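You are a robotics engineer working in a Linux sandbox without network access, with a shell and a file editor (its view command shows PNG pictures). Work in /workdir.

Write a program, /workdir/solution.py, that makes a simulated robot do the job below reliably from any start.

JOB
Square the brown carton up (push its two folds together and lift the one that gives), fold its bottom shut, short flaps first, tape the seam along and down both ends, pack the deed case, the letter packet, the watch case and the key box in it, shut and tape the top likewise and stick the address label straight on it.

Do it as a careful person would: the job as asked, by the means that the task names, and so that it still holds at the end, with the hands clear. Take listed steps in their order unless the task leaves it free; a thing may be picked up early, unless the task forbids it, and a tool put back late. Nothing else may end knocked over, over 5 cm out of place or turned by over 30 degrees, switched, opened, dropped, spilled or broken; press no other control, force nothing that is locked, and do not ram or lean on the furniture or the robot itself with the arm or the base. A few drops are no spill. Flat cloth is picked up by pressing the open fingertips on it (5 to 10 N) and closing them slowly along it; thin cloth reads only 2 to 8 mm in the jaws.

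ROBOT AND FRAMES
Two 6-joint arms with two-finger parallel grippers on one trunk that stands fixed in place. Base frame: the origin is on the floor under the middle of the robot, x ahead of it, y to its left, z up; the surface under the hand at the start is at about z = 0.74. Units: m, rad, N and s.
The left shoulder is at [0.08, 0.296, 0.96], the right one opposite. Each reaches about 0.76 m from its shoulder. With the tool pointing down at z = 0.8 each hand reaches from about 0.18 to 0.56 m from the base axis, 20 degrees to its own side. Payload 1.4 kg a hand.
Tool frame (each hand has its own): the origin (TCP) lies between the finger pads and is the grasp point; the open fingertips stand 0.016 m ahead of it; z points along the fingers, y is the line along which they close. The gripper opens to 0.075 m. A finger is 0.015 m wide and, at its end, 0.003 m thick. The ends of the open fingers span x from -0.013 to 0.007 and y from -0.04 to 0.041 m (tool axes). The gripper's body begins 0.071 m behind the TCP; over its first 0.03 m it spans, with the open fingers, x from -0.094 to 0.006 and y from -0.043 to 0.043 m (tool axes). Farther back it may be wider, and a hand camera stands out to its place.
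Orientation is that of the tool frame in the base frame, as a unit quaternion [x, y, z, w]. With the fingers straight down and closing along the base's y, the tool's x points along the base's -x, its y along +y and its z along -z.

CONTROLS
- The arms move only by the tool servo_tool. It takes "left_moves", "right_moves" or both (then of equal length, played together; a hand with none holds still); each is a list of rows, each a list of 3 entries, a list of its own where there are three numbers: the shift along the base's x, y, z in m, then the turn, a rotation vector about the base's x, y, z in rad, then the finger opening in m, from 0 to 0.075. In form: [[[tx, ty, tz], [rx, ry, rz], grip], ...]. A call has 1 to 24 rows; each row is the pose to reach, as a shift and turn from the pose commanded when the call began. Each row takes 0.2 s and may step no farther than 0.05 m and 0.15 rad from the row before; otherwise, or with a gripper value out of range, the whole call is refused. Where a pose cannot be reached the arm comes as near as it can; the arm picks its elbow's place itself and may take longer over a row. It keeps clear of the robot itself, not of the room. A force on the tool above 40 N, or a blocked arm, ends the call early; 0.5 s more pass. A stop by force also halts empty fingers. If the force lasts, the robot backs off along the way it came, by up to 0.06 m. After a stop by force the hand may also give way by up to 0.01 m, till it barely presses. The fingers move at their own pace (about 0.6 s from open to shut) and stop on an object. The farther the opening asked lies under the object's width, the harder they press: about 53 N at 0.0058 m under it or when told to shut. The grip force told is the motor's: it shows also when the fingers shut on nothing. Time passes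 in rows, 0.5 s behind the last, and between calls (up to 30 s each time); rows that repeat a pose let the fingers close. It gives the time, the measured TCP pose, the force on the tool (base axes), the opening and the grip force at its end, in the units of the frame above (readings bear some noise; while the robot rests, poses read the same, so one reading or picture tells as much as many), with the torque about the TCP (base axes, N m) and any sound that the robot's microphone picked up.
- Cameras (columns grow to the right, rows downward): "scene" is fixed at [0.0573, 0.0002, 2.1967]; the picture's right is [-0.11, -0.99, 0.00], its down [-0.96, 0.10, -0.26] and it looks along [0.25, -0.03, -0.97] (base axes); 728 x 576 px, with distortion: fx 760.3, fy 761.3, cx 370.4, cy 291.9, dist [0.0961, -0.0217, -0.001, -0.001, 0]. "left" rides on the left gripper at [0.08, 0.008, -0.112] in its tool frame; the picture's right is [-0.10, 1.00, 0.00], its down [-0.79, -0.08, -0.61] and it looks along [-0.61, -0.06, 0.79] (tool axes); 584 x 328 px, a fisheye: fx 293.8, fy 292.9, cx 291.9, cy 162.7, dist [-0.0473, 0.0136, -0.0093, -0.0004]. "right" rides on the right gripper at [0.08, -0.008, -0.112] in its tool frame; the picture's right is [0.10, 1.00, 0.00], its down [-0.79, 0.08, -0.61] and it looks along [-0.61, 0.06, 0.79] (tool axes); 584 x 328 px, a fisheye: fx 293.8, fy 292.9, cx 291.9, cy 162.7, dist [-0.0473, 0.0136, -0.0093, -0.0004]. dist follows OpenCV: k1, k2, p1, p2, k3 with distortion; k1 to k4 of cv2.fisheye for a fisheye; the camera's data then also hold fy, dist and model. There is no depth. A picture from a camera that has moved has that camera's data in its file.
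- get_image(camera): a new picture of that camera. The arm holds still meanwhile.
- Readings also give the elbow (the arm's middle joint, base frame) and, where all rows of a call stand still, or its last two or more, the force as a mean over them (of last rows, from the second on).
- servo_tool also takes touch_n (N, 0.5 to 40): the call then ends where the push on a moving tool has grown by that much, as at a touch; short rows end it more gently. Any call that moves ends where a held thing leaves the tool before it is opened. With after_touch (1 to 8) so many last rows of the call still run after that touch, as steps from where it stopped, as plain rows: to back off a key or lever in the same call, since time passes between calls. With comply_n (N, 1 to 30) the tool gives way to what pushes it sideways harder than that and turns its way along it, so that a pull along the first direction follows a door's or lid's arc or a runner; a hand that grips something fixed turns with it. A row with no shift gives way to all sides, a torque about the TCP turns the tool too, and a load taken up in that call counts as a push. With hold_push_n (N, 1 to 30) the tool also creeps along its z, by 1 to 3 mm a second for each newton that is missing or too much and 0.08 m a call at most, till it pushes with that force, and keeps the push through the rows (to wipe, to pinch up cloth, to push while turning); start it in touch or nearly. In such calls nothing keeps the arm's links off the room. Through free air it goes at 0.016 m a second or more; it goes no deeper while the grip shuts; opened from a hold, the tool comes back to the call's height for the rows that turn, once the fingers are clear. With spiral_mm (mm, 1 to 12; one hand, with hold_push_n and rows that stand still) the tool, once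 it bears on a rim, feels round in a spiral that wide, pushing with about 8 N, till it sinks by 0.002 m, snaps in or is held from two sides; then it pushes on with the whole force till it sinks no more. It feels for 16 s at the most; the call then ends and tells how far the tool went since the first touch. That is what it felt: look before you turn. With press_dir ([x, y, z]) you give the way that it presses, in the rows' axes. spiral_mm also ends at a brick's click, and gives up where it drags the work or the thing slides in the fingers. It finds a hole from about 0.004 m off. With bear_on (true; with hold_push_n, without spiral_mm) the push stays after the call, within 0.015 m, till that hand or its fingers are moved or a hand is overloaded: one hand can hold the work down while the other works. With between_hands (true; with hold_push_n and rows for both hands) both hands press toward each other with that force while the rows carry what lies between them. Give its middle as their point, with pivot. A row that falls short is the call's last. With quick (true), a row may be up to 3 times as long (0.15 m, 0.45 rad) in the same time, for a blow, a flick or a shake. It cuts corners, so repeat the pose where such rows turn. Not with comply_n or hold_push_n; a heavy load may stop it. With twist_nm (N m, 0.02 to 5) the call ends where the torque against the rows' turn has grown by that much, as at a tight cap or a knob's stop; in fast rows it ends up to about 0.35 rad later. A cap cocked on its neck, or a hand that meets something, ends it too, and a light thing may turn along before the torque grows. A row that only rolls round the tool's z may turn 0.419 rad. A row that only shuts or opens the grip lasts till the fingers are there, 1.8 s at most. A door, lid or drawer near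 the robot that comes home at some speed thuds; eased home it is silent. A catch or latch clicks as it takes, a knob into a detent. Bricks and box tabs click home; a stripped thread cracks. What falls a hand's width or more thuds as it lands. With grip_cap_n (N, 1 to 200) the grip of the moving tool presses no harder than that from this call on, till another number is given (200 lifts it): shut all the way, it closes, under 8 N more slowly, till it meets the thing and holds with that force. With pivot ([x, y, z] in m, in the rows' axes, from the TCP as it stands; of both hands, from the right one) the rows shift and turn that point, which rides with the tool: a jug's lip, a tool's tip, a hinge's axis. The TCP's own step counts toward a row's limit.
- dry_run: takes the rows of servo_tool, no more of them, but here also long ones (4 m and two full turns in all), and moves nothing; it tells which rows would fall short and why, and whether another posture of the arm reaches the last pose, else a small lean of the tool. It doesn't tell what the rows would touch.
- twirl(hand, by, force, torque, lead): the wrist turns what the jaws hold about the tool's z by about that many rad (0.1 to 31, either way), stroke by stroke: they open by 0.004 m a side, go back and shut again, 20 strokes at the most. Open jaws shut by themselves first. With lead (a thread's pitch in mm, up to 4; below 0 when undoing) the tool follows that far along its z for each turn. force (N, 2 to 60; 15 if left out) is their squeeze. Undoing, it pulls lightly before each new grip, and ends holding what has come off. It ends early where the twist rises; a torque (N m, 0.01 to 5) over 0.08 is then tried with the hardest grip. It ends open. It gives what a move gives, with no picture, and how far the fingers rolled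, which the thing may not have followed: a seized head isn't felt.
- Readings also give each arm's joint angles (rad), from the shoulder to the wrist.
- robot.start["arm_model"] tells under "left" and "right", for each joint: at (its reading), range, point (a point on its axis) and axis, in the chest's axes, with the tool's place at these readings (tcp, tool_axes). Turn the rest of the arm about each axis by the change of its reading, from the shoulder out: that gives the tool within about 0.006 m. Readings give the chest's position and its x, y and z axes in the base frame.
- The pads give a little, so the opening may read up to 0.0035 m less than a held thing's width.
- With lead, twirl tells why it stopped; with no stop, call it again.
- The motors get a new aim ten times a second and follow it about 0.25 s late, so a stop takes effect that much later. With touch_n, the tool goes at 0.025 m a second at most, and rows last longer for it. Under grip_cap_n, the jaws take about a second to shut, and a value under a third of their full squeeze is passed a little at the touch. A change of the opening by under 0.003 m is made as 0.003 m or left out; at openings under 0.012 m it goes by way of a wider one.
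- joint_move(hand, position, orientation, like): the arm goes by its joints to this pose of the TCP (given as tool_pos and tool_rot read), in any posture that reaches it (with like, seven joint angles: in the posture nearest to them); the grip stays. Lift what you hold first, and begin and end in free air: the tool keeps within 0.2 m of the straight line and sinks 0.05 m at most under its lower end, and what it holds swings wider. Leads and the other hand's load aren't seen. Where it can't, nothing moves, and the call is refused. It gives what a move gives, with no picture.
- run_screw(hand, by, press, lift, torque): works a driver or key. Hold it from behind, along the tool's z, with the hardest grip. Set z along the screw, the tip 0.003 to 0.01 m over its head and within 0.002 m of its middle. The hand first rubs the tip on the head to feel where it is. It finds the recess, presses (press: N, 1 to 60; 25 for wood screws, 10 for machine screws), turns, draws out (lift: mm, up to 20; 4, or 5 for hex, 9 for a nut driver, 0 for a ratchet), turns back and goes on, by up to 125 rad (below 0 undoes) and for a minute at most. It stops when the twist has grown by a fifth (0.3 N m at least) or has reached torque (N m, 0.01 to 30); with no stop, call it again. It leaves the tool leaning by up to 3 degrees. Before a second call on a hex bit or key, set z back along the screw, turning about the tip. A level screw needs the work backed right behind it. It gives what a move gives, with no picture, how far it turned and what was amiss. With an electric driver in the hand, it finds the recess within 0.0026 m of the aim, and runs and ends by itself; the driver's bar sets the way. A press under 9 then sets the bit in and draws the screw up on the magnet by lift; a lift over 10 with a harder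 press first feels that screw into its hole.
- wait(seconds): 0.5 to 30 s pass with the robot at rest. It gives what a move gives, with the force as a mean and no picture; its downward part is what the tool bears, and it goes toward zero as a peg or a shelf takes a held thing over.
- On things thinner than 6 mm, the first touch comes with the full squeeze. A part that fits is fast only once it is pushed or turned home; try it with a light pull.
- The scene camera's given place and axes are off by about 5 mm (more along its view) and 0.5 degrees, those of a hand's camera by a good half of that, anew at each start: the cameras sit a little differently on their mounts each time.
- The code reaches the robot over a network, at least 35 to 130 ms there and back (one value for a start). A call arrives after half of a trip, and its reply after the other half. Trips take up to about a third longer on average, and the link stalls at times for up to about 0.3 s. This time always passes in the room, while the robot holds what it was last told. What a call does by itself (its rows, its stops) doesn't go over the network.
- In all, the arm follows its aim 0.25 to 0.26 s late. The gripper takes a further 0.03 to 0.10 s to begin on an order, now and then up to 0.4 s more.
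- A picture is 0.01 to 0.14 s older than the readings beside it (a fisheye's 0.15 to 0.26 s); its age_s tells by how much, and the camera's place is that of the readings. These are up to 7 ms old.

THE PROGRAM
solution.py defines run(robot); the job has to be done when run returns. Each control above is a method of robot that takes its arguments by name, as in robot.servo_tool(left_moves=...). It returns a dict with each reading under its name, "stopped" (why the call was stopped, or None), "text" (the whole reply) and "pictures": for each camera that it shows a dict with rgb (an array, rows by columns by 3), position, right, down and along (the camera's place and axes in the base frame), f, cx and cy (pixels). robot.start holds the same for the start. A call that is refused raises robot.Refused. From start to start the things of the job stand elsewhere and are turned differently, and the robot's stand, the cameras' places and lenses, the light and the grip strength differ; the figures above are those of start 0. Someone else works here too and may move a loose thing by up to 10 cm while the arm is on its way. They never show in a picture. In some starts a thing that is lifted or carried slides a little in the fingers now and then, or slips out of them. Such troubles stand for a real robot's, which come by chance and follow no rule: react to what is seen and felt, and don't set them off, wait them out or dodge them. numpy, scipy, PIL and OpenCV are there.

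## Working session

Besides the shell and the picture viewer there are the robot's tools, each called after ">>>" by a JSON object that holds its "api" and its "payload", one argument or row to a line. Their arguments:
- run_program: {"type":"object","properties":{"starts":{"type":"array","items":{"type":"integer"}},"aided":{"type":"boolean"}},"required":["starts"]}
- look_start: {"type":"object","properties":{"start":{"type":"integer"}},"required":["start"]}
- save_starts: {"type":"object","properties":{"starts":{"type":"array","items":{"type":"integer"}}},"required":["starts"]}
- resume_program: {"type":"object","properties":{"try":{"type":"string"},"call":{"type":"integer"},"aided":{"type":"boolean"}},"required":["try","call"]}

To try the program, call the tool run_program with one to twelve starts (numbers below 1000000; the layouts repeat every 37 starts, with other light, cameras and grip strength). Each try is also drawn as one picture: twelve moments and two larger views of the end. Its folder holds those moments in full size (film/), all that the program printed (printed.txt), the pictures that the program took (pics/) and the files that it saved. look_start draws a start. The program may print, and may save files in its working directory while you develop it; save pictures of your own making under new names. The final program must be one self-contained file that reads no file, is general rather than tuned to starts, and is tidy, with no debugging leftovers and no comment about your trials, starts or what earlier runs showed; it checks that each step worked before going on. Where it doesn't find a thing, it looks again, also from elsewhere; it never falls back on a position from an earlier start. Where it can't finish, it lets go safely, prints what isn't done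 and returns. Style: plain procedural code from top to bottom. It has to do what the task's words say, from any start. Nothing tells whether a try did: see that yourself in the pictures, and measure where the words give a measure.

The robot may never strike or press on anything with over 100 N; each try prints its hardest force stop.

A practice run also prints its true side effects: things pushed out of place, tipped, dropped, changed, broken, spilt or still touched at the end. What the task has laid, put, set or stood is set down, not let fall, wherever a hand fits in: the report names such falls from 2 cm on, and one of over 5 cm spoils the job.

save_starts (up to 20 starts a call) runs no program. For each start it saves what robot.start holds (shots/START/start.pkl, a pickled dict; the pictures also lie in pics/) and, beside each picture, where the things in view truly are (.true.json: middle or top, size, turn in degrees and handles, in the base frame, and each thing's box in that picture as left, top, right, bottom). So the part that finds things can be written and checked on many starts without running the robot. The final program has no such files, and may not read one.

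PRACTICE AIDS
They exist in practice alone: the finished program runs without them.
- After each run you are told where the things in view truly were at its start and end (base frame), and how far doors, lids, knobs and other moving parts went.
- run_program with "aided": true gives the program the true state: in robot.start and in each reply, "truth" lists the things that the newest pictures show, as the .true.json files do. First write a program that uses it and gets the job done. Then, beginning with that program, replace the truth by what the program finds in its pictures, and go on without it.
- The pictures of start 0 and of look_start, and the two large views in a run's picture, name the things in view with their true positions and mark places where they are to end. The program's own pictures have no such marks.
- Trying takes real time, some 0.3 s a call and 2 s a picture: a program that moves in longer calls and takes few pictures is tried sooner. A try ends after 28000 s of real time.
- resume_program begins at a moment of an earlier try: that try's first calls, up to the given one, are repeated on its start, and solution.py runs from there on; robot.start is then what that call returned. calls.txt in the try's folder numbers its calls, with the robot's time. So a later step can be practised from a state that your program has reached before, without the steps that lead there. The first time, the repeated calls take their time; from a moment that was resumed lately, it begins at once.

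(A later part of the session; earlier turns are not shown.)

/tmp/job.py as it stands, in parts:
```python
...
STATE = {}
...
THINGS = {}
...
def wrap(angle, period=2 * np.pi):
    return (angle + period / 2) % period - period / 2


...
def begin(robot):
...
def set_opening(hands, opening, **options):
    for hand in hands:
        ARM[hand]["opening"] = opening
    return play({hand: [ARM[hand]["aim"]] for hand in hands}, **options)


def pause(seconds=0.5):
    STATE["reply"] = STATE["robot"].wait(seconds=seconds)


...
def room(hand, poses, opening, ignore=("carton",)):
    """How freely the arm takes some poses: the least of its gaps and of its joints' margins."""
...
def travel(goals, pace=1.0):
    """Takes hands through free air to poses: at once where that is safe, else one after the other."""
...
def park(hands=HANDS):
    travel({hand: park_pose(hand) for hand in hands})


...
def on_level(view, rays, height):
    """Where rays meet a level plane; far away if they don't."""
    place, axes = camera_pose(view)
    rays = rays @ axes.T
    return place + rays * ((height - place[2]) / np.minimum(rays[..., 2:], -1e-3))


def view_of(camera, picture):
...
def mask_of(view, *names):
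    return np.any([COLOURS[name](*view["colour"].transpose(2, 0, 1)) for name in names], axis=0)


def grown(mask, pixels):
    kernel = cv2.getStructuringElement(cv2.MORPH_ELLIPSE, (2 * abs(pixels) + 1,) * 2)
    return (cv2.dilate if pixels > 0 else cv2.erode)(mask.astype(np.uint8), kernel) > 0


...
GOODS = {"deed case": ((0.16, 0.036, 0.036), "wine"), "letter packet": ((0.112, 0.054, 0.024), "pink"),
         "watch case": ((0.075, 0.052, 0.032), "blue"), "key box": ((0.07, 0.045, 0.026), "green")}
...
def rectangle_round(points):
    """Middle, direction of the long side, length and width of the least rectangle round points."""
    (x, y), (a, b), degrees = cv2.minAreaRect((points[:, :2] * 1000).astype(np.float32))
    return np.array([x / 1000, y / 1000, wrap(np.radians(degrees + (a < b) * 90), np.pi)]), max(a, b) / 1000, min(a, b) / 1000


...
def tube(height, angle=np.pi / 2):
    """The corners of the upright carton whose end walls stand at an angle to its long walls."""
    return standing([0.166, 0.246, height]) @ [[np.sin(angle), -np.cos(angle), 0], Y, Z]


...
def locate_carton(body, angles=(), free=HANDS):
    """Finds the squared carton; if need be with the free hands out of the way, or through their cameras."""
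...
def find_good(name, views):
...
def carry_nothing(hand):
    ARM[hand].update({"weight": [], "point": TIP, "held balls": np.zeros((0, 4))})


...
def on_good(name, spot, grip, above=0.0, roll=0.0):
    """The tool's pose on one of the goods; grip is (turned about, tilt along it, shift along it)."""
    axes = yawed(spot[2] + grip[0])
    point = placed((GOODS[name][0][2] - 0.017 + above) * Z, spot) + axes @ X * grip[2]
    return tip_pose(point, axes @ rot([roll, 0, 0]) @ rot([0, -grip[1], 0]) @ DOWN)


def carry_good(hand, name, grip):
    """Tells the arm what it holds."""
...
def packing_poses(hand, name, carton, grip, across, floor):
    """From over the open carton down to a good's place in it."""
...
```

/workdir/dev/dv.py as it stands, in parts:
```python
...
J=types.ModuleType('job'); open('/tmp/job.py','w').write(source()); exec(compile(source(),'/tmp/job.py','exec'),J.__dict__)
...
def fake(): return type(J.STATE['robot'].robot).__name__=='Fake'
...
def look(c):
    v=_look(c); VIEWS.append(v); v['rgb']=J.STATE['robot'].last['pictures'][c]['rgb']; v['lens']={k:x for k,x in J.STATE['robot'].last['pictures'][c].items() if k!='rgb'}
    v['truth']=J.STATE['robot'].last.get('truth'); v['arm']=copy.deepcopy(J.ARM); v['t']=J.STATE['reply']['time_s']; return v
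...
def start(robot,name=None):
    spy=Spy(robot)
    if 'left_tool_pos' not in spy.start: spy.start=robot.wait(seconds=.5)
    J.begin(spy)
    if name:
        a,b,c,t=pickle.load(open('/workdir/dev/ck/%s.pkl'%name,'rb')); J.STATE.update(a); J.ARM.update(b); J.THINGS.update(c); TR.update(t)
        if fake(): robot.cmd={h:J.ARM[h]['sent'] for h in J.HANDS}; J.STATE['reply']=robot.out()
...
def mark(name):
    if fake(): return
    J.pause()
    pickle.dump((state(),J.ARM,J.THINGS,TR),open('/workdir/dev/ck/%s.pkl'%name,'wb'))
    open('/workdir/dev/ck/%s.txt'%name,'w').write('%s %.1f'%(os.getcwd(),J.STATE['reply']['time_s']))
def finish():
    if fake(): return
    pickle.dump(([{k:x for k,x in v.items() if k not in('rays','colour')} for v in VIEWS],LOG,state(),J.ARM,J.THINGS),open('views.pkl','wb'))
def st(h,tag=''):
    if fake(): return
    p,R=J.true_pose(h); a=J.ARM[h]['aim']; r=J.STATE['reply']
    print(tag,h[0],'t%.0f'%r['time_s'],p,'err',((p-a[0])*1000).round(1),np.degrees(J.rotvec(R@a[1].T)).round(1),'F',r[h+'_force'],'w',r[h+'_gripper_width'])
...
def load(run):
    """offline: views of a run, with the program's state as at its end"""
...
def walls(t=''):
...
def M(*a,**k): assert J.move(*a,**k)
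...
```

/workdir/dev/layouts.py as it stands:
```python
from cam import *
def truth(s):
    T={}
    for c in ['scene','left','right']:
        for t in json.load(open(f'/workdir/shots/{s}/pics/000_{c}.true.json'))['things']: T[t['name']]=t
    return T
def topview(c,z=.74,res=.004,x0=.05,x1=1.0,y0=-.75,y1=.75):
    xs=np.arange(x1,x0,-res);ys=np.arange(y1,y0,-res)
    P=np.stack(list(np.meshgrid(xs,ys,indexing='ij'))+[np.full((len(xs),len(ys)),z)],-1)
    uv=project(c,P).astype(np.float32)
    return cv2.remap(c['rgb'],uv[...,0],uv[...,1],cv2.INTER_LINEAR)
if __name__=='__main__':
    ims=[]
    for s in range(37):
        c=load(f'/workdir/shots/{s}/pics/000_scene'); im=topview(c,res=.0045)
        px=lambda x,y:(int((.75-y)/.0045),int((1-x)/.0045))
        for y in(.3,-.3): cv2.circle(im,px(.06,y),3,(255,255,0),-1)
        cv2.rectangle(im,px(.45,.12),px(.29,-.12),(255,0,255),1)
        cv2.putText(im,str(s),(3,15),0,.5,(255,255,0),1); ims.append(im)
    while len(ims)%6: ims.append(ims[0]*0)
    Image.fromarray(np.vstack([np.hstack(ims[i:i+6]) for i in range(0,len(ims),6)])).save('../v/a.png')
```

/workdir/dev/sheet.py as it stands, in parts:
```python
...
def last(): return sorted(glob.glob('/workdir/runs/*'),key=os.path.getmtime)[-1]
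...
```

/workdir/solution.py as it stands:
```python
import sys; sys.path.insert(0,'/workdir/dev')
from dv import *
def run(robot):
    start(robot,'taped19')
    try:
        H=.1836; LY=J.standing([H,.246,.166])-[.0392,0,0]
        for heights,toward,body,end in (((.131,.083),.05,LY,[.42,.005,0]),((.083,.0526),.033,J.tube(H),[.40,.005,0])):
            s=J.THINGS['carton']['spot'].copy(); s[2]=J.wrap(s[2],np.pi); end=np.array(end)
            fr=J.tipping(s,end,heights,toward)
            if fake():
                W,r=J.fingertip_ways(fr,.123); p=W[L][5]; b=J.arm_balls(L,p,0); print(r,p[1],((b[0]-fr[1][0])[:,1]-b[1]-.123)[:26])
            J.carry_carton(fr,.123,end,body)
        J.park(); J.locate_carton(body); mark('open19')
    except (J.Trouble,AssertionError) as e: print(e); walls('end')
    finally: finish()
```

```bash
cd /workdir; for r in 044 045 046 047 050 054 056 057; do echo "=== $r"; cat runs/${r}_start19/solution.py 2>/dev/null; done
```

```text
=== 044
import sys; sys.path.insert(0,'/workdir/dev')
from dv import *
def run(robot):
    start(robot,'cal443')
    try:
        QUIET.update(['gun'])
        s0=J.THINGS['carton']['spot']; s1=np.array([.415,.075,0]); T=J.together; F=J.folds_held
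        for h in J.HANDS: J.ARM[h]['opening']=0
        J.travel(F(s0,0,lean=.1,gap=.012,above=.06)); J.move(T([F(s0,0,lean=.1,gap=.012,above=.01)]))
        J.move(T([F(s0,0,lean=.1,gap=.012),F(s0,6,lean=.1)]),step=.004)
        J.move(T([F(s1,6,lean=.1)]),step=.015); J.move(T([F(s1,0,gap=.006)]))
        J.play(T([F(s1,f) for f in np.linspace(2,16,6)]+[F(s1,16,a) for a in np.linspace(.035,.2,5)]))
        J.play(T([F(s1,np.interp(a,[.2,.6,1.57],[14,6,6]),a) for a in np.linspace(.2,np.pi/2,16)])); walls('up'); mark('sq19')
        mid=J.placed(np.array([0,0,.083]),s1); A=J.yawed(s1[2]); g=(0,.025,-1.13)
        C=lambda f,gap=0,g=g:J.clamped(mid,A,g,f,gap)
        J.move({'left':[F(s1,0,1.57,gap=.02,above=.002)['left'],F(s1,0,1.57,gap=.025,above=.05)['left'],C(0,.02)['left']]}); J.set_opening(['left'],.06)
        J.move({'left':[C(0,.001)['left']]},step=.01)
        J.move({'right':[C(1.5,0,(0,.055,-1.13))['right']]},step=.015,turn=.08)
        J.ARM['right']['opening']=.06; J.move({'right':[C(1.5)['right']]},step=.008)
        J.move(T([C(1.5),C(4),C(8),C(12)]),step=.006); walls('clamp'); mark('clamp19')
        P=lambda f,up,F=12:J.clamped(np.array([.415,.075-.05*f/1.57,.74+.131*np.sin(f)+.083*np.cos(f)+up]),J.rot([0,f,0]),g,F)
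        for a,b in ((0,.3),(.3,.8),(.8,np.pi/2)):
            J.move(T([P(f,.015) for f in np.linspace(a,b,5)]),step=.015,turn=.08)
            if (walls(b) or 90)<75: return
        J.move(T([P(np.pi/2,0)]),step=.004); walls('down'); mark('stood19')
    finally: finish()
=== 045
import sys; sys.path.insert(0,'/workdir/dev')
from dv import *
def run(robot):
    start(robot,'clamp19')
    try:
        QUIET.update(['gun']); T=J.together; g=(0,.025,-1.13)
        def P(x,y,f,up,lean=1.0,F=12): return J.clamped(np.array([x,y,.74+.131*np.sin(f)+.083*np.cos(f)+up]),J.rot([0,f,0]),g,F,lean=lean)
        def go(tag,*p):
            J.move(T(list(p)),step=.008,turn=.06)
            if (walls(tag) or 90)<75: raise J.Trouble(tag)
        go('lift',P(.415,.075,0,.025))
        go('back',P(.39,.075,0,.025))
        go('mid',P(.43,.0,0,.025))
        go('lean',P(.43,.0,0,.025,1.33))
        for a,b in ((0,.3),(.3,.8),(.8,np.pi/2)):
            go(b,*[P(.43-.03*f/1.57,-.02*f/1.57,f,.02,1.33) for f in np.linspace(a,b,5)])
        go('down',P(.40,-.02,np.pi/2,0,1.33)); mark('stood19')
    except J.Trouble as e: print(e)
    finally: finish()
=== 046
import sys; sys.path.insert(0,'/workdir/dev')
from dv import *
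def run(robot):
    start(robot,'stood19')
    try:
        QUIET.update(['gun']); T=J.together; g=(0,.025,-1.13)
        def P(F,gap=0,up=0,lean=1.33): return J.clamped(np.array([.40,-.02,.871+up]),J.rot([0,1.57,0]),g,F,gap,lean=lean)
        J.move(T([P(0,.005,.003),P(0,.02,.02),P(0,.04,.07,1.25)]),step=.01); walls('free')
        rim=true_rim(False); print(rim[0],J.rotvec(rim[1])); mark('free19')
        rim=(rim[0],np.eye(3)); S=J.on_short_flaps
        for h in J.HANDS: J.ARM[h]['opening']=.07
        J.travel(S(rim,0,.9,gap=.04))
        J.move(T([S(rim,0,.9,gap=.005),S(rim,0,.9,2.5)]),step=.006); walls('touch')
        lean=lambda f:np.interp(f,[0,1.57,2.2],[.9,.55,.45])
        for a,b in ((0,.7),(.7,1.57),(1.57,2.1)):
            J.play(T([S(rim,f,lean(f),3.5) for f in np.linspace(a,b,8)])); walls(b)
        J.move(T([S(rim,1.57,.55),S(rim,1.0,.6,gap=.04)]),step=.01); walls('off'); J.pause(5); walls('later'); mark('short19')
    except J.Trouble as e: print(e)
    finally: finish()
=== 047
import sys; sys.path.insert(0,'/workdir/dev')
from dv import *
def run(robot):
    start(robot,'free19')
    try:
        QUIET.update(['gun']); T=J.together; a=rad(63.8)
        rim=(np.array([.395,-.012,.922]),J.yawed(.087)); both=lambda *n,**k:{h:J.pinching(h,*n,**k) for h in J.HANDS}
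        for h in J.HANDS: J.ARM[h]['opening']=.05
        J.travel(both(rim,a,reach=.1,tilt=.4)); J.move(T([both(rim,a)]),step=.015); J.set_opening(J.HANDS,0); walls('pinch')
        rim=(np.array([.40,-.012,.922]),np.eye(3))
        J.move(T([both(rim,rad(100))]),turn=.08); walls('over'); J.move(T([both(rim)]),turn=.08); walls('sq'); mark('pinch19')
        R='right'
        J.play({R:[J.pinching(R,rim,fold=f) for f in np.linspace(0,.35,5)]}); walls('.45')
        J.play({R:[J.pushing(R,rim,.35+.4*t,-.35+.35*t,.014+.026*t,2,tilt=.3-.2*t) for t in np.linspace(0,1,8)]},{R:.04}); walls('.75')
        for a,b in ((.75,1.57),(1.57,2.0)):
            J.play({R:[J.pushing(R,rim,f,np.interp(f,[.75,1.57,2],[0,.2,.2]),.04,3) for f in np.linspace(a,b,8)]}); walls(b)
            J.play({R:[J.pushing(R,rim,f,.2,.04,0) for f in np.linspace(b,.5,8)]}); walls('back')
    except J.Trouble as e: print(e)
    finally: finish()
=== 050
import sys; sys.path.insert(0,'/workdir/dev')
from dv import *
def run(robot):
    start(robot,'pinch19')
    try:
        QUIET.update(['gun']); T=J.together; R,L='right','left'; O=J.on_flap
        rim=(np.array([.40,-.012,.922]),J.yawed(-.02))
        J.move(T([J.astride_short_flaps(rim,rad(93))]),turn=.08); walls('sq')
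        def braced(h,poses):
            o=J.other_hand(h); a=J.ARM[o]['aim']
            return {h:poses,o:[(a[0],a[1],-p[2]*[1,1,0]*(1.2 if p[2][1]*J.SIDE[h]<0 else .3)) for p in poses]}
        def short(h,tops):
            sd=J.SIDE[h]*Y; F=4.5
            J.play({h:[O(h,rim,sd,f,-f) for f in np.linspace(0,.3,4)]})
            J.play(braced(h,[O(h,rim,sd,.3+.45*t,-.3+.3*t,.3-.2*t,.014+.026*t,F,.05+.015*t) for t in np.linspace(0,1,8)]),{h:.04}); walls('.75')
            a=.75
            for top in tops:
                J.play(braced(h,[O(h,rim,sd,f,np.interp(f,[.75,1.57,2],[0,.2,.0]),.1,.04,F,np.interp(f,[1.4,2.3],[.065,.045])) for f in np.linspace(a,top,10)])); walls(top); st(h)
                a=.5
                if top>1.3: J.play(braced(h,[O(h,rim,sd,f,.2,.1,.04,0,.06) for f in np.linspace(top,.5,8)])); walls('back')
                else: a=top
        short(R,(1.2,2.35)); mark('r19')
    except J.Trouble as e: print(e)
    finally: finish()
=== 054
import sys; sys.path.insert(0,'/workdir/dev')
from dv import *
def run(robot):
    start(robot,'r19')
    try:
        QUIET.update(['gun']); T=J.together; R,L='right','left'; O=J.on_flap
        rim=(np.array([.40,-.012,.922]),J.yawed(-.02)); J.note('carton',[.4,-.012,0],J.standing([.17,.25,.262]))
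        def play(*a,**k): assert J.play(*a,**k)
        def move(*a,**k): assert J.move(*a,**k)
        def braced(h,poses):
            o=J.other_hand(h); a=J.ARM[o]['aim']; own=a[2]*Z if len(a)>2 else 0
            return {h:poses,o:[(a[0],a[1],own-p[2]*[1,1,0]) for p in poses]}
        move({R:[O(R,rim,-Y,0,.3,.3,.04,reach=.1),J.shifted(O(R,rim,-Y,0,.5,.3,.04,reach=.08),-.08*Y)]})
        E=lambda f,reach,aside,w=.003,tilt=1.3,F=0:J.shifted(O(R,rim,X,f,-f,tilt,.003,0,reach,aside),0,-F*Z)
        J.travel({R:E(0,.055,.145,tilt=1.15)}); move({R:[E(0,.05,.065),E(0,.01,.065,F=3)]},.012); J.set_opening([R],0); walls('held'); mark('one19')
        h=L; sd=Y
        play({h:[O(h,rim,sd,f,-f) for f in np.linspace(0,.3,4)]})
        play(braced(h,[O(h,rim,sd,.3+.45*t,-.3+.3*t,.3-.2*t,.014+.026*t,6,.05+.015*t) for t in np.linspace(0,1,8)]),{h:.04})
        play(braced(h,[O(h,rim,sd,f,np.interp(f,[.75,1.57],[0,.2]),.1,.04,4.5,.065,np.interp(f,[.75,1.6],[.015,.05])) for f in np.linspace(.75,1.65,10)])); walls('left')
        play({R:[E(f,.01,.065,F=3) for f in np.linspace(0,.75,9)]}); walls('roll'); st(R); mark('roll19')
        move({L:[O(L,rim,Y,1.2,.3,.1,.04,0,.065,.05),J.shifted(O(L,rim,Y,0,.5,.2,.04,reach=.07,aside=.04),.08*Y)]}); walls('off')
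        def side(h,sd,f,F=0,gap=0,reach=.06,aside=0):
            p=O(h,rim,sd,f,.1,1.0,0,F,reach,aside); return J.shifted(p,rim[1]@(sd*(gap+.005*np.cos(f))),p[2])
        J.ARM[L]['opening']=0; J.travel({L:side(L,-X,0,0,.04,.07,.02)}); move({L:[side(L,-X,0,aside=.02)]},.01)
        play(braced(L,[side(L,-X,f,7,aside=.02) for f in np.linspace(0,1.57,16)])); walls('near'); mark('near19')
    except (J.Trouble,AssertionError) as e: print(e); walls('end')
    finally: finish()
=== 056
import sys; sys.path.insert(0,'/workdir/dev')
from dv import *
def run(robot):
    start(robot,'roll19')
    try:
        QUIET.update(['gun']); T=J.together; R,L='right','left'; O=J.on_flap
        rim=(np.array([.40,-.010,.922]),J.yawed(-.04)); J.note('carton',[.4,-.012,0],J.standing([.17,.25,.262]))
        def play(*a,**k): assert J.play(*a,**k)
        def move(*a,**k): assert J.move(*a,**k)
        def braced(h,poses,share=1):
            o=J.other_hand(h); a=J.ARM[o]['aim']; own=a[2]*Z if len(a)>2 else 0
            return {h:poses,o:[(a[0],a[1],own-share*p[2]*[1,1,0]) for p in poses]}
        E=lambda f,reach,aside,w=.003,tilt=1.3,F=0:J.shifted(O(R,rim,X,f,-f,tilt,.003,0,reach,aside),0,-F*Z)
        def side(h,sd,f,F=0,gap=0,reach=.06,aside=0,lean=.1,w=0):
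            p=O(h,rim,sd,f,lean,1.0,-w,F,reach,aside); return J.shifted(p,rim[1]@(sd*(gap+.005*np.cos(f))),p[2])
        move({L:[O(L,rim,Y,1.2,.3,.1,.04,0,.065,.05),J.shifted(O(L,rim,Y,0,.5,.2,.04,reach=.07,aside=.04),.08*Y)]}); walls('off')
        N=lambda f,F=0,gap=0,reach=.058,lean=.3,w=.075:side(L,-X,f,F,gap,reach,.02,lean,w)
        J.ARM[L]['opening']=0; J.travel({L:N(0,0,.04,.07,.1,0)}); move({L:[N(0,lean=.1,w=0)]},.01)
        play(braced(L,[N(1.57*t,7,lean=.1+.2*t,w=.075*t) for t in np.linspace(0,1,16)]),{L:.075}); walls('near')
        play({R:[E(f,.02,.07) for f in np.linspace(.7,.25,5)]},{R:.02}); move({R:[E(.25,.05,.08,tilt=1.2),E(.25,.055,.15,tilt=1.15)]},.015); walls('out')
        J.ARM[R]['opening']=0; move({R:[side(R,X,0,0,.02,.06,.15),side(R,X,0,0,.02,.06,.02),side(R,X,.2,0,0,.06,.02)]},.02)
        play(braced(R,[side(R,X,f,7,aside=.02) for f in np.linspace(.2,1.57,15)])); walls('far'); st(R); st(L); mark('far19')
        play({L:[N(1.57,7,lean=.3-.4*min(1,2*t),w=.075-.055*t) for t in np.linspace(0,1,7)]},{L:.02})
        def astride(w,lean,y,F,x0):
            A=J.rot([0,-lean,0])@J.axes_from(-Z*np.cos(1.)-Y*np.sin(1.),Y); near=np.array([x0,y,.003])
            return J.tip_pose(rim[0]+rim[1]@(near+J.rot([0,-lean,0])@X*w/2),rim[1]@A,-F*Z)
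        move({L:[astride(.02,.3,.03,7,-.038)]},.01)
        play({L:[astride(.02+.03*t,.3,.04,7,-.038+.013*t) for t in np.linspace(0,1,6)]},{L:.05}); move({L:[astride(.05,0,.04,10,-.025)]},.01,.06); walls('astride')
        move({R:[J.shifted(J.ARM[R]['aim'],.01*Z),J.shifted(J.ARM[R]['aim'],.05*Z-.08*Y)],L:[astride(.05,0,.04,13,-.025)]},.01); walls('alone'); st(L); J.look(L); J.look(R); mark('shut19')
    except (J.Trouble,AssertionError) as e: print(e); walls('end')
    finally: finish()
=== 057
import sys; sys.path.insert(0,'/workdir/dev')
from dv import *
def run(robot):
    start(robot,'shut19')
    try:
        J.note('carton',[.407,-.01,-.1],J.standing([.17,.25,.185]))
        J.travel({R:(np.array([.36,-.33,.90]),J.DOWN)}); J.set_opening([R],.06); J.pause(); gun('a',[R]); print(J.STATE['table edge'])
        s=gun_spot() if not fake() else np.array([.45,-.3,.2]); J.THINGS.pop('gun',None)
        g=J.gun_grip(0,0,-.045)
        M({R:[J.at_gun(s,g,.06),J.at_gun(s,g)]},.02); J.set_opening([R],0); st(R); J.carry_gun(g)
        s2=np.array([.30,-.39,rad(65)])
        M({R:[J.at_gun(s,g,.06),J.at_gun(s2,g,.06),J.at_gun(s2,g,.01)]},.02); M({R:[J.at_gun(s2,g,0)]},.004); J.carry_nothing(R); P({R:[J.ARM[R]['aim']]}); J.set_opening([R],.06)
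        M({R:[J.at_gun(s2,g,.12)]}); J.pause(); gun('b',[R]); s2=gun_spot() if not fake() else s2; mark('staged19')
        g=J.gun_grip(1,.45,-.036)
        J.travel({R:J.at_gun(s2,g,.1)}); M({R:[J.at_gun(s2,g)]},.02); J.set_opening([R],0); st(R); gun('c',[R]); J.carry_gun(g)
        M({R:[J.at_gun(s2,g,.15)]},.02); J.pause(); gun('d',[R]); mark('gun19')
    except (J.Trouble,AssertionError) as e: print(e); walls('end')
    finally: finish()
```

```bash
cd /workdir; for r in 067 068; do echo "=== $r"; cat runs/${r}_start19/solution.py 2>/dev/null; done; cat runs/070_start19/printed.txt; ls runs/070_start19 runs/070_start19/film; python - <<'E'
import json
for t in json.load(open('shots/19/pics/000_scene.true.json'))['things']: print({k:v for k,v in t.items() if k!='box'})
E
```

```text
=== 067
import sys; sys.path.insert(0,'/workdir/dev')
from dv import *
def run(robot):
    start(robot,'staged19')
    try:
        H=.1836; g=J.gun_grip(1,.2,-.038)
        J.locate_carton(J.tube(H),free=[R]); top=J.top_of(H)
        M({L:[J.astride_seam(top,.1,-13*Z)]},.008); J.locate_carton(J.tube(H),free=[R]); top=J.top_of(H)
        pick_gun(g,gun_spot()); J.lay_strip(top,g); drop_gun(g); J.locate_carton(J.tube(H)); mark('strip19')
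        if fake():
            def loc(b,**k): J.note('carton',END.pop(0),b)
            END=[[.41,-.02,.85],[.41,-.02,2.42],[.41,-.02,3.14]]; J.locate_carton=loc
        J.turn_to(np.array([.41,-.02,np.pi]),H); J.look(L); mark('turned19')
    except (J.Trouble,AssertionError) as e: print(e); walls('end')
    finally: finish()
=== 068
import sys; sys.path.insert(0,'/workdir/dev')
from dv import *
def run(robot):
    start(robot,'strip19')
    try:
        H=.1836; g=J.gun_grip(1,.2,-.038)
        J.turn_to(np.array([.41,.02,np.pi]),H); J.look(L); mark('turned19'); top=J.top_of(H)
        J.ARM[L]['opening']=.05; J.travel({L:J.astride_seam(top,.15,0*Z,.04)}); J.look(L); M({L:[J.astride_seam(top,.1,0*Z,.01),J.astride_seam(top,.1,-10*Z)]},.01)
        pick_gun(g); J.lay_strip(top,g); J.STATE['gun spot']=np.array([.29,-.48,rad(65)]); drop_gun(g); J.locate_carton(J.tube(H)); mark('taped19')
    except (J.Trouble,AssertionError) as e: print(e); walls('end')
    finally: finish()
  carton t415 90 [0.423 0.008 0.04 ] 0.99 [  0.804   0.853   9.243 200.   ] true None bb 90
  carton t429 90 [0.399 0.006 0.034] 0.99 [  0.669   1.148   9.322 200.   ] true ([0.404, 0.01, 0.748], 92.0) lb 90 rb 90
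  carton t433 90 [0.399 0.009 0.037] 0.99 [  0.701   0.86    8.802 200.   ] true ([0.404, 0.01, 0.748], 92.0)
runs/070_start19:
calls.txt
film
film.png
pics
printed.txt
solution.py
views.pkl

runs/070_start19/film:
00_397s.png
01_397s.png
02_415s.png
03_415s.png
04_415s.png
05_429s.png
06_429s.png
07_433s.png
08_433s.png
09_433s.png
10_434s.png
11_434s.png
{'name': 'brown carton', 'centre': [0.45, 0.122, 0.742], 'size': [0.24, 0.101, 0.004], 'yaw': -94.0, 'tilt': 0, 'foot_top_z': [0.74, 0.743]}
{'name': 'deed case', 'centre': [0.489, -0.445, 0.758], 'size': [0.16, 0.036, 0.036], 'yaw': 113.0, 'tilt': 0, 'foot_top_z': [0.74, 0.776]}
{'name': 'brown carton inside', 'top': [0.405, 0.125, 0.823], 'size': [0.228, 0.148], 'yaw': -94.0}
{'name': 'letter packet', 'centre': [0.308, 0.481, 0.752], 'size': [0.112, 0.054, 0.024], 'yaw': 110.0, 'tilt': 0, 'foot_top_z': [0.74, 0.764]}
{'name': 'watch case', 'centre': [0.425, 0.538, 0.756], 'size': [0.075, 0.052, 0.032], 'yaw': -101.0, 'tilt': 0, 'foot_top_z': [0.74, 0.772]}
{'name': 'key box', 'centre': [0.429, 0.348, 0.753], 'size': [0.07, 0.045, 0.026], 'yaw': 77.0, 'tilt': 0, 'foot_top_z': [0.74, 0.766]}
{'name': 'address label', 'centre': [0.54, 0.38, 0.815], 'size': [0.076, 0.114, 0.0], 'yaw': -90.0, 'tilt': 0, 'foot_top_z': [0.814, 0.816]}
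{'name': 'brown carton back bottom flap', 'centre': [0.348, -0.031, 0.751], 'handles': [[0.313, -0.068, 0.751]], 'moves': 'turns', 'axis': [-0.07, -1.0, 0.0], 'pivot': [0.389, -0.034, 0.751], 'now': 0.0, 'shut_open': [90.0, 0.0]}
{'name': 'brown carton front bottom flap', 'centre': [0.359, 0.128, 0.742], 'handles': [[0.329, 0.169, 0.742]], 'moves': 'turns', 'axis': [0.07, 1.0, 0.0], 'pivot': [0.399, 0.126, 0.742], 'now': 0.0, 'shut_open': [90.0, 0.0]}
{'name': 'brown carton back wall', 'centre': [0.439, -0.037, 0.751], 'moves': 'turns', 'axis': [-1.0, 0.07, 0.0], 'pivot': [0.431, -0.157, 0.749], 'now': 178.0, 'shut_open': [90.0, 0.0]}
{'name': 'brown carton left bottom flap', 'centre': [0.365, 0.168, 0.748], 'handles': [[0.331, 0.145, 0.749]], 'moves': 'turns', 'axis': [-0.07, -1.0, 0.03], 'pivot': [0.406, 0.165, 0.748], 'now': 0.0, 'shut_open': [90.0, 0.0]}
{'name': 'brown carton left wall', 'centre': [0.453, 0.162, 0.748], 'moves': 'turns', 'axis': [-1.0, 0.07, 0.0], 'pivot': [0.447, 0.082, 0.749], 'now': 2.0, 'shut_open': [90.0, 0.0]}
{'name': 'label feeder', 'centre': [0.566, 0.38, 0.777], 'size': [0.12, 0.118, 0.075], 'yaw': -90.0, 'tilt': 0, 'foot_top_z': [0.74, 0.815]}
{'name': 'brown carton back top flap', 'centre': [0.53, -0.043, 0.751], 'handles': [[0.563, -0.045, 0.751]], 'moves': 'turns', 'axis': [0.07, 1.0, 0.0], 'pivot': [0.49, -0.041, 0.751], 'now': 0.0, 'shut_open': [90.0, 0.0]}
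{'name': 'brown carton left top flap', 'centre': [0.54, 0.157, 0.748], 'handles': [[0.572, 0.154, 0.748]], 'moves': 'turns', 'axis': [0.07, 1.0, -0.03], 'pivot': [0.499, 0.159, 0.748], 'now': 0.0, 'shut_open': [90.0, 0.0]}
{'name': 'brown carton front top flap', 'centre': [0.541, 0.116, 0.742], 'handles': [[0.573, 0.114, 0.742]], 'moves': 'turns', 'axis': [-0.07, -1.0, 0.0], 'pivot': [0.5, 0.119, 0.742], 'now': 0.0, 'shut_open': [90.0, 0.0]}
```

View /workdir/start0/pics/000_scene.png

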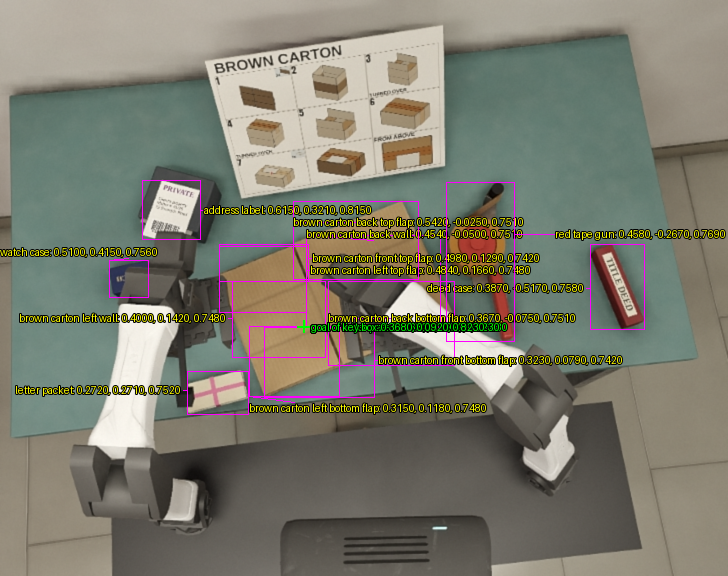

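```bash
cd /workdir; cat > solution.py <<'E'
import sys; sys.path.insert(0,'/workdir/dev')
from dv import *
import itertools
def run(robot):
    start(robot,'open19')
    try:
        v=J.look('scene')
        if not fake():
          for n in J.GOODS: print(n,J.find_good(n,[v]),J.THINGS[n]['spot'],TR[n]['centre'],TR[n]['yaw'])
        for n,h,across,floor in (('deed case',R,.036,.008),('letter packet',L,-.03,.008),('watch case',L,-.03,.032),('key box',L,.036,.044)):
            c=J.THINGS['carton']['spot']; s=J.THINGS[n]['spot']; w=J.GOODS[n][0][1]
            def score(g): return min(J.room(h,[J.on_good(n,s,g,a) for a in (0,.08)],.075,(n,)),J.room(h,J.packing_poses(h,n,c,g,across,floor),w))
            G=[(t,k,0) for t in (0,np.pi) for k in (.2,.3)]; g=max(G,key=score); print(n,g,score(g))
            J.set_opening([h],.075); J.travel({h:J.on_good(n,s,g,.08)}); J.pause()
            if not fake(): print(J.find_good(n,[J.look(h)]),J.STATE['fit'],J.THINGS[n]['spot'],s)
            s2=J.THINGS.pop(n)['spot']; s2[2]=s[2]+J.wrap(s2[2]-s[2],np.pi); s=s2
            M({h:[J.on_good(n,s,g,.03),J.on_good(n,s,g)]},.02); J.set_opening([h],0,grip_cap_n=20); st(h); J.carry_good(h,n,g)
            M({h:[J.on_good(n,s,g,.08)]},.02); st(h)
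            W=J.packing_poses(h,n,c,g,across,floor)
            J.travel({h:W[0]}); J.look(h); M({h:W[1:3]},.015); J.look(h); M({h:W[3:]},.008); st(h); J.look(h)
            J.set_opening([h],w+.01,grip_cap_n=200); J.carry_nothing(h); M({h:W[2::-1]},.015); J.look(h); print([(t['centre'],t['yaw'],t['tilt']) for t in J.STATE['robot'].last['truth'] if t['name']==n])
            if h==R: J.park([R])
            J.locate_carton(J.tube(.1836))
        J.park(); J.locate_carton(J.tube(.1836)); mark('packed19')
    except (J.Trouble,AssertionError) as e: print(e); walls('end')
    finally: finish()
E
python dev/fake.py 19
```

```text
deed case (3.141592653589793, 0.2, 0) 0.0497878904181851
[([0.489, -0.445, 0.758], 113.0, 0)]
letter packet (0, 0.2, 0) 0.03235829859165046
[([0.308, 0.481, 0.752], 110.0, 0)]
watch case (3.141592653589793, 0.3, 0) 0.06263041876212734
[([0.425, 0.538, 0.756], -101.0, 0)]
key box (3.141592653589793, 0.2, 0) 0.012013381488021262
[([0.429, 0.348, 0.753], 77.0, 0)]
time 100.39999999999995
```

>>> {"api": "resume_program", "payload": {
  "try": "070_start19",
  "call": 236,
  "aided": true
}}

```text
start 19: the program ran to its end; ended at 560 s after 75 calls; force stops 0; side effects: watch case was let fall 3 cm into its place; picture: runs/071_start19/film.png
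truly, at the start (base frame, m): brown carton middle [0.45, 0.122, 0.742], turned -94.0 degrees; deed case middle [0.489, -0.445, 0.758], turned 113.0 degrees; brown carton inside top [0.405, 0.125, 0.823], turned -94.0 degrees; letter packet middle [0.308, 0.481, 0.752], turned 110.0 degrees; watch case middle [0.425, 0.538, 0.756], turned -101.0 degrees; key box middle [0.429, 0.348, 0.753], turned 77.0 degrees; address label middle [0.54, 0.38, 0.815], turned -90.0 degrees; brown carton back bottom flap middle [0.348, -0.031, 0.751], turned to 0.0 degrees (shut 90.0, open 0.0); brown carton front bottom flap middle [0.359, 0.128, 0.742], turned to 0.0 degrees (shut 90.0, open 0.0); brown carton back wall middle [0.439, -0.037, 0.751], turned to 178.0 degrees (shut 90.0, open 0.0); brown carton left bottom flap middle [0.365, 0.168, 0.748], turned to 0.0 degrees (shut 90.0, open 0.0); brown carton left wall middle [0.453, 0.162, 0.748], turned to 2.0 degrees (shut 90.0, open 0.0); label feeder middle [0.566, 0.38, 0.777], turned -90.0 degrees; brown carton back top flap middle [0.53, -0.043, 0.751], turned to 0.0 degrees (shut 90.0, open 0.0); brown carton left top flap middle [0.54, 0.157, 0.748], turned to 0.0 degrees (shut 90.0, open 0.0); brown carton front top flap middle [0.541, 0.116, 0.742], turned to 0.0 degrees (shut 90.0, open 0.0)
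truly, at the end (base frame, m): brown carton middle [0.322, 0.007, 0.792], turned 92.0 degrees; deed case middle [0.44, 0.044, 0.765], turned -87.0 degrees; brown carton inside top [0.403, 0.01, 0.748], turned 92.0 degrees; letter packet middle [0.308, 0.481, 0.752], turned 110.0 degrees; watch case middle [0.375, -0.028, 0.763], turned 92.0 degrees; key box middle [0.441, -0.017, 0.796], turned 92.0 degrees; address label middle [0.54, 0.38, 0.815], turned -90.0 degrees; red tape gun middle [0.304, -0.478, 0.769], turned 66.0 degrees
truly, parts that move: brown carton back bottom flap turns from 90 (shut) to 0 (open) degrees: 0 at the start, 0 to 90.3 on the way, 90.2 at the end; brown carton front bottom flap turns from 90 (shut) to 0 (open) degrees: 0 at the start, 0 to 90.3 on the way, 90.2 at the end; brown carton back wall turns from 90 (shut) to 0 (open) degrees: 178 at the start, 89.7 to 178 on the way, 89.7 at the end; brown carton left bottom flap turns from 90 (shut) to 0 (open) degrees: 0 at the start, 0 to 90 on the way, 89.9 at the end; brown carton left wall turns from 90 (shut) to 0 (open) degrees: 2 at the start, 2 to 90.3 on the way, 90.3 at the end; brown carton back top flap turns from 90 (shut) to 0 (open) degrees: 0 at the start, -0.1 to 0.7 on the way, -0.1 at the end; brown carton left top flap turns from 90 (shut) to 0 (open) degrees: 0 at the start, 0 to 0 on the way, 0 at the end; brown carton front top flap turns from 90 (shut) to 0 (open) degrees: 0 at the start, 0 to 0.5 on the way, 0.5 at the end
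303  0.477 -1.229] [0.308, 0.481, 0.752] 110.0
watch case True [0.42  0.534 1.375] [0.425, 0.538, 0.756] -101.0
key box True [0.424 0.345 1.351] [0.429, 0.348, 0.753] 77.0
deed case (0, 0.2, 0) 0.0497878904181851
True 1.0 [ 0.472 -0.455 -1.179] [ 0.483 -0.447 -1.201]
 r t445 [ 0.47  -0.45   0.774] err [-0.1 -0.6  0.3] [-0.1 -0.2  0. ] F [0.4, -0.3, -0.3] w 0.0352
 r t447 [ 0.469 -0.449  0.853] err [-0.8  0.7 -1.3] [0.  0.2 0. ] F [0.6, -0.7, -1.5] w 0.0351
 r t457 [0.432 0.031 0.787] err [-0.1  0.   2.4] [-0.2  0.4 -0. ] F [0.0, -0.5, 2.0] w 0.0351
[([0.441, 0.044, 0.765], -87.0, 0)]
  carton t467 90 [0.399 0.009 0.037] 0.99 [  0.702   0.852   8.772 200.   ] true ([0.404, 0.01, 0.748], 92.0)
letter packet (3.141592653589793, 0.2, 0) 0.03211159401273776
True 0.647887323943662 [0.236 0.734 3.132] [ 0.303  0.477 -1.229]
 l t480 [0.242 0.733 0.762] err [ 0.2 -0.8 -0.4] [ 0.1  0.2 -0.2] F [0.1, -0.1, -0.7] w 0.0004
 l t482 [0.241 0.733 0.84 ] err [-0.7 -0.6 -2. ] [0.1 0.1 0. ] F [-0.4, -0.5, -0.1] w 0.0004
 l t495 [ 0.371 -0.014  0.773] err [-0.3 -0.7  0.4] [ 0.  -0.1  0.2] F [0.9, -0.1, 0.5] w 0.0004
[([0.308, 0.481, 0.752], 110.0, 0)]
  carton t500 90 [0.399 0.006 0.034] 0.97 [  0.617   0.85    7.801 200.   ] true ([0.403, 0.01, 0.748], 92.0) lb 90 fb 90
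watch case (0, 0.3, 0) 0.06225372560292471
True 0.8201058201058201 [0.428 0.541 1.36 ] [0.42  0.534 1.375]
 l t513 [0.427 0.534 0.77 ] err [0.8 0.  0.8] [ 0.1 -0.1  0.1] F [-0.3, -0.2, 0.9] w 0.0517
 l t514 [0.426 0.534 0.846] err [-0.6  0.2 -3.5] [-0.   0.1  0.2] F [-0.1, 0.1, -2.7] w 0.0517
 l t524 [ 0.372 -0.029  0.805] err [-0.2  0.5  0.6] [ 0.2 -0.2 -0.1] F [0.1, -0.6, -1.5] w 0.0517
[([0.375, -0.028, 0.763], 92.0, 5)]
  carton t528 90 [0.399 0.006 0.034] 0.98 [  0.617   0.845   7.857 200.   ] true ([0.403, 0.01, 0.748], 92.0) lb 90 fb 90 bb 90
key box (3.141592653589793, 0.2, 0) 0.017255211657083668
True 0.6940509915014165 [0.429 0.347 1.322] [0.424 0.345 1.351]
 l t539 [0.43  0.353 0.764] err [-0.6 -0.5 -0.3] [-0.   0.1 -0. ] F [-0.6, -0.4, 1.1] w 0.0442
 l t540 [0.429 0.353 0.842] err [-2.   0.1 -2.3] [-0.   0.3  0.1] F [-0.5, 0.0, -1.7] w 0.0442
 l t549 [ 0.434 -0.014  0.812] err [-0.1 -0.4  1. ] [0.  0.4 0.4] F [0.1, 0.6, 0.3] w 0.0442
[([0.441, -0.017, 0.796], 92.0, 0)]
  carton t553 90 [0.399 0.006 0.034] 0.99 [  0.623   0.855   7.911 200.   ] true ([0.403, 0.01, 0.748], 92.0) lb 90 fb 90
  carton t558 90 [0.399 0.007 0.03 ] 0.99 [  0.799   0.846   9.793 200.   ] true ([0.403, 0.01, 0.748], 92.0)
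```

```bash
cd /workdir; python dev/sheet.py 071 left,right 4 0.72
```

```text
/workdir/runs/071_start19 20 (1680, 1180)
```

View /workdir/v/a.png

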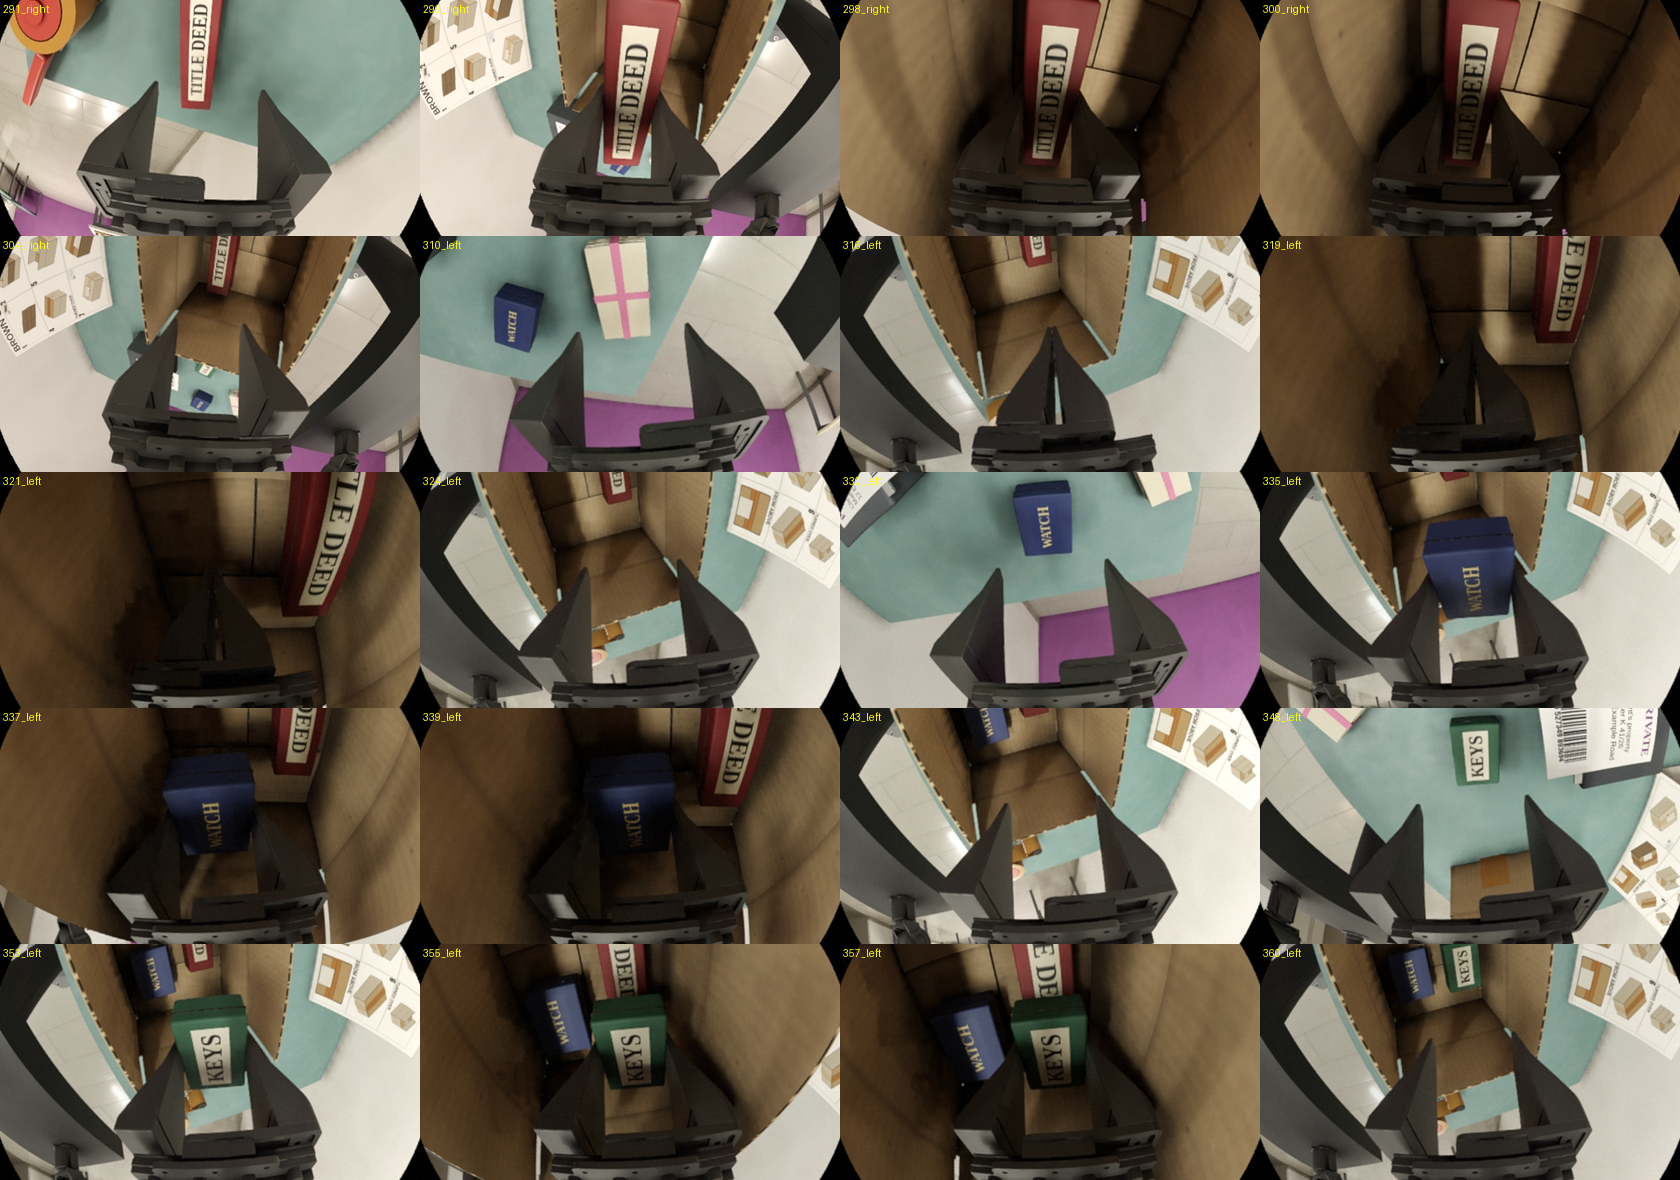

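```bash
cd /workdir; cat dev/t5.py; python - <<'E'
import sys; sys.path.insert(0,'dev')
from dv import *
import pickle,cv2
for s in range(37):
    st_=pickle.load(open(f'shots/{s}/start.pkl','rb'))
    class Rb: start=st_
    J.STATE.clear(); J.begin(Rb); v=J.view_of('scene',st_['pictures']['scene'])
    m=J.grown(J.mask_of(v,'table'),-3)
    g=J.on_level(v,v['rays'][m],J.TABLE)[:,:2]; g=g[(abs(g[:,1])<1.0)&(abs(g[:,0]-.6)<.5)]
    (x,y,t),a,b=J.rectangle_round(g)
    print(s,np.percentile(g,[.2,99.8],axis=0).T.ravel(),round(np.degrees(J.wrap(t,np.pi/2)),1),end=' | ' if s%2==0 else '\n')
E
```

```text
import sys,time,pickle; sys.path.insert(0,'/workdir/dev')
from dv import *
import fake as F
from layouts import truth
for s in (map(int,sys.argv[1:]) if sys.argv[1:] else range(37)):
    f=F.Fake(s); J.STATE.clear(); J.begin(f); v=J.view_of('scene',f.start['pictures']['scene']); J.find_table_edge(v); T=truth(s); E={}; t=time.time()
    for n in [*J.GOODS,'gun','feeder']:
        J.STATE['fit']=0
        ok=J.find_gun([v]) if n=='gun' else J.find_label([v]) if n=='feeder' else J.find_good(n,[v])
        tr=T.get({'gun':'red tape gun','feeder':'address label'}.get(n,n))
        if ok and tr:
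            e=J.THINGS[n]['spot']-[*tr['centre'][:2],rad(tr['yaw']+90*(n=='feeder'))]; e[2]=J.wrap(e[2],np.pi); E[n]=e,J.STATE['fit']
        else: E[n]=(None if not ok else 1),J.STATE['fit']
    m=np.median([e for e,_ in E.values() if e is not None and not np.isscalar(e)],axis=0)*[1,1,0]
    print('%2d'%s,'|'.join(('   --     ' if e is None else '   ok     ' if np.isscalar(e) else '%3.0f%3.0f%4.0f'%tuple((e-m)*[1000,1000,57.3]))+' %.1f'%f for e,f in E.values()),'%.1f'%(time.time()-t))
0 [ 0.245  0.936 -0.639  0.646] 0.4 | 1 [ 0.292  0.972 -0.627  0.644] 0.0
2 [ 0.303  0.987 -0.634  0.64 ] 0.1 | 3 [ 0.287  0.977 -0.68   0.611] 0.3
4 [ 0.291  0.969 -0.692  0.583] 0.0 | 5 [ 0.196  0.879 -0.646  0.632] -0.3
6 [ 0.29   0.98  -0.695  0.59 ] -0.2 | 7 [ 0.339  1.021 -0.591  0.682] 0.3
8 [ 0.338  1.022 -0.536  0.743] 0.0 | 9 [ 0.295  0.983 -0.705  0.586] 0.3
10 [ 0.193  0.872 -0.537  0.694] -0.1 | 11 [ 0.284  0.969 -0.582  0.699] -0.3
12 [ 0.245  0.921 -0.733  0.537] 0.2 | 13 [ 0.19   0.872 -0.649  0.634] 0.6
14 [ 0.245  0.938 -0.693  0.587] 0.3 | 15 [ 0.347  1.031 -0.578  0.7  ] 0.1
16 [ 0.19   0.87  -0.595  0.68 ] 0.3 | 17 [ 0.193  0.882 -0.748  0.54 ] 0.1
18 [ 0.35   1.033 -0.644  0.635] -0.5 | 19 [ 0.235  0.917 -0.606  0.676] 0.0
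20 [ 0.191  0.877 -0.648  0.643] 0.6 | 21 [ 0.287  0.968 -0.595  0.688] 0.1
22 [ 0.187  0.873 -0.547  0.74 ] -0.0 | 23 [ 0.337  1.023 -0.583  0.692] -0.8
24 [ 0.291  0.985 -0.556  0.706] 0.1 | 25 [ 0.329  1.015 -0.687  0.597] -0.1
26 [ 0.194  0.873 -0.688  0.584] 0.2 | 27 [ 0.344  1.031 -0.531  0.754] -0.6
28 [ 0.238  0.926 -0.637  0.645] 0.2 | 29 [ 0.18   0.854 -0.675  0.593] 0.0
30 [ 0.255  0.948 -0.629  0.663] -0.1 | 31 [ 0.293  0.979 -0.627  0.649] 0.2
32 [ 0.195  0.872 -0.651  0.625] -0.2 | 33 [ 0.246  0.931 -0.731  0.546] -0.2
34 [ 0.298  0.999 -0.649  0.643] 0.7 | 35 [ 0.243  0.928 -0.758  0.523] -0.3
36 [ 0.239  0.917 -0.533  0.742] 0.2 | 
```

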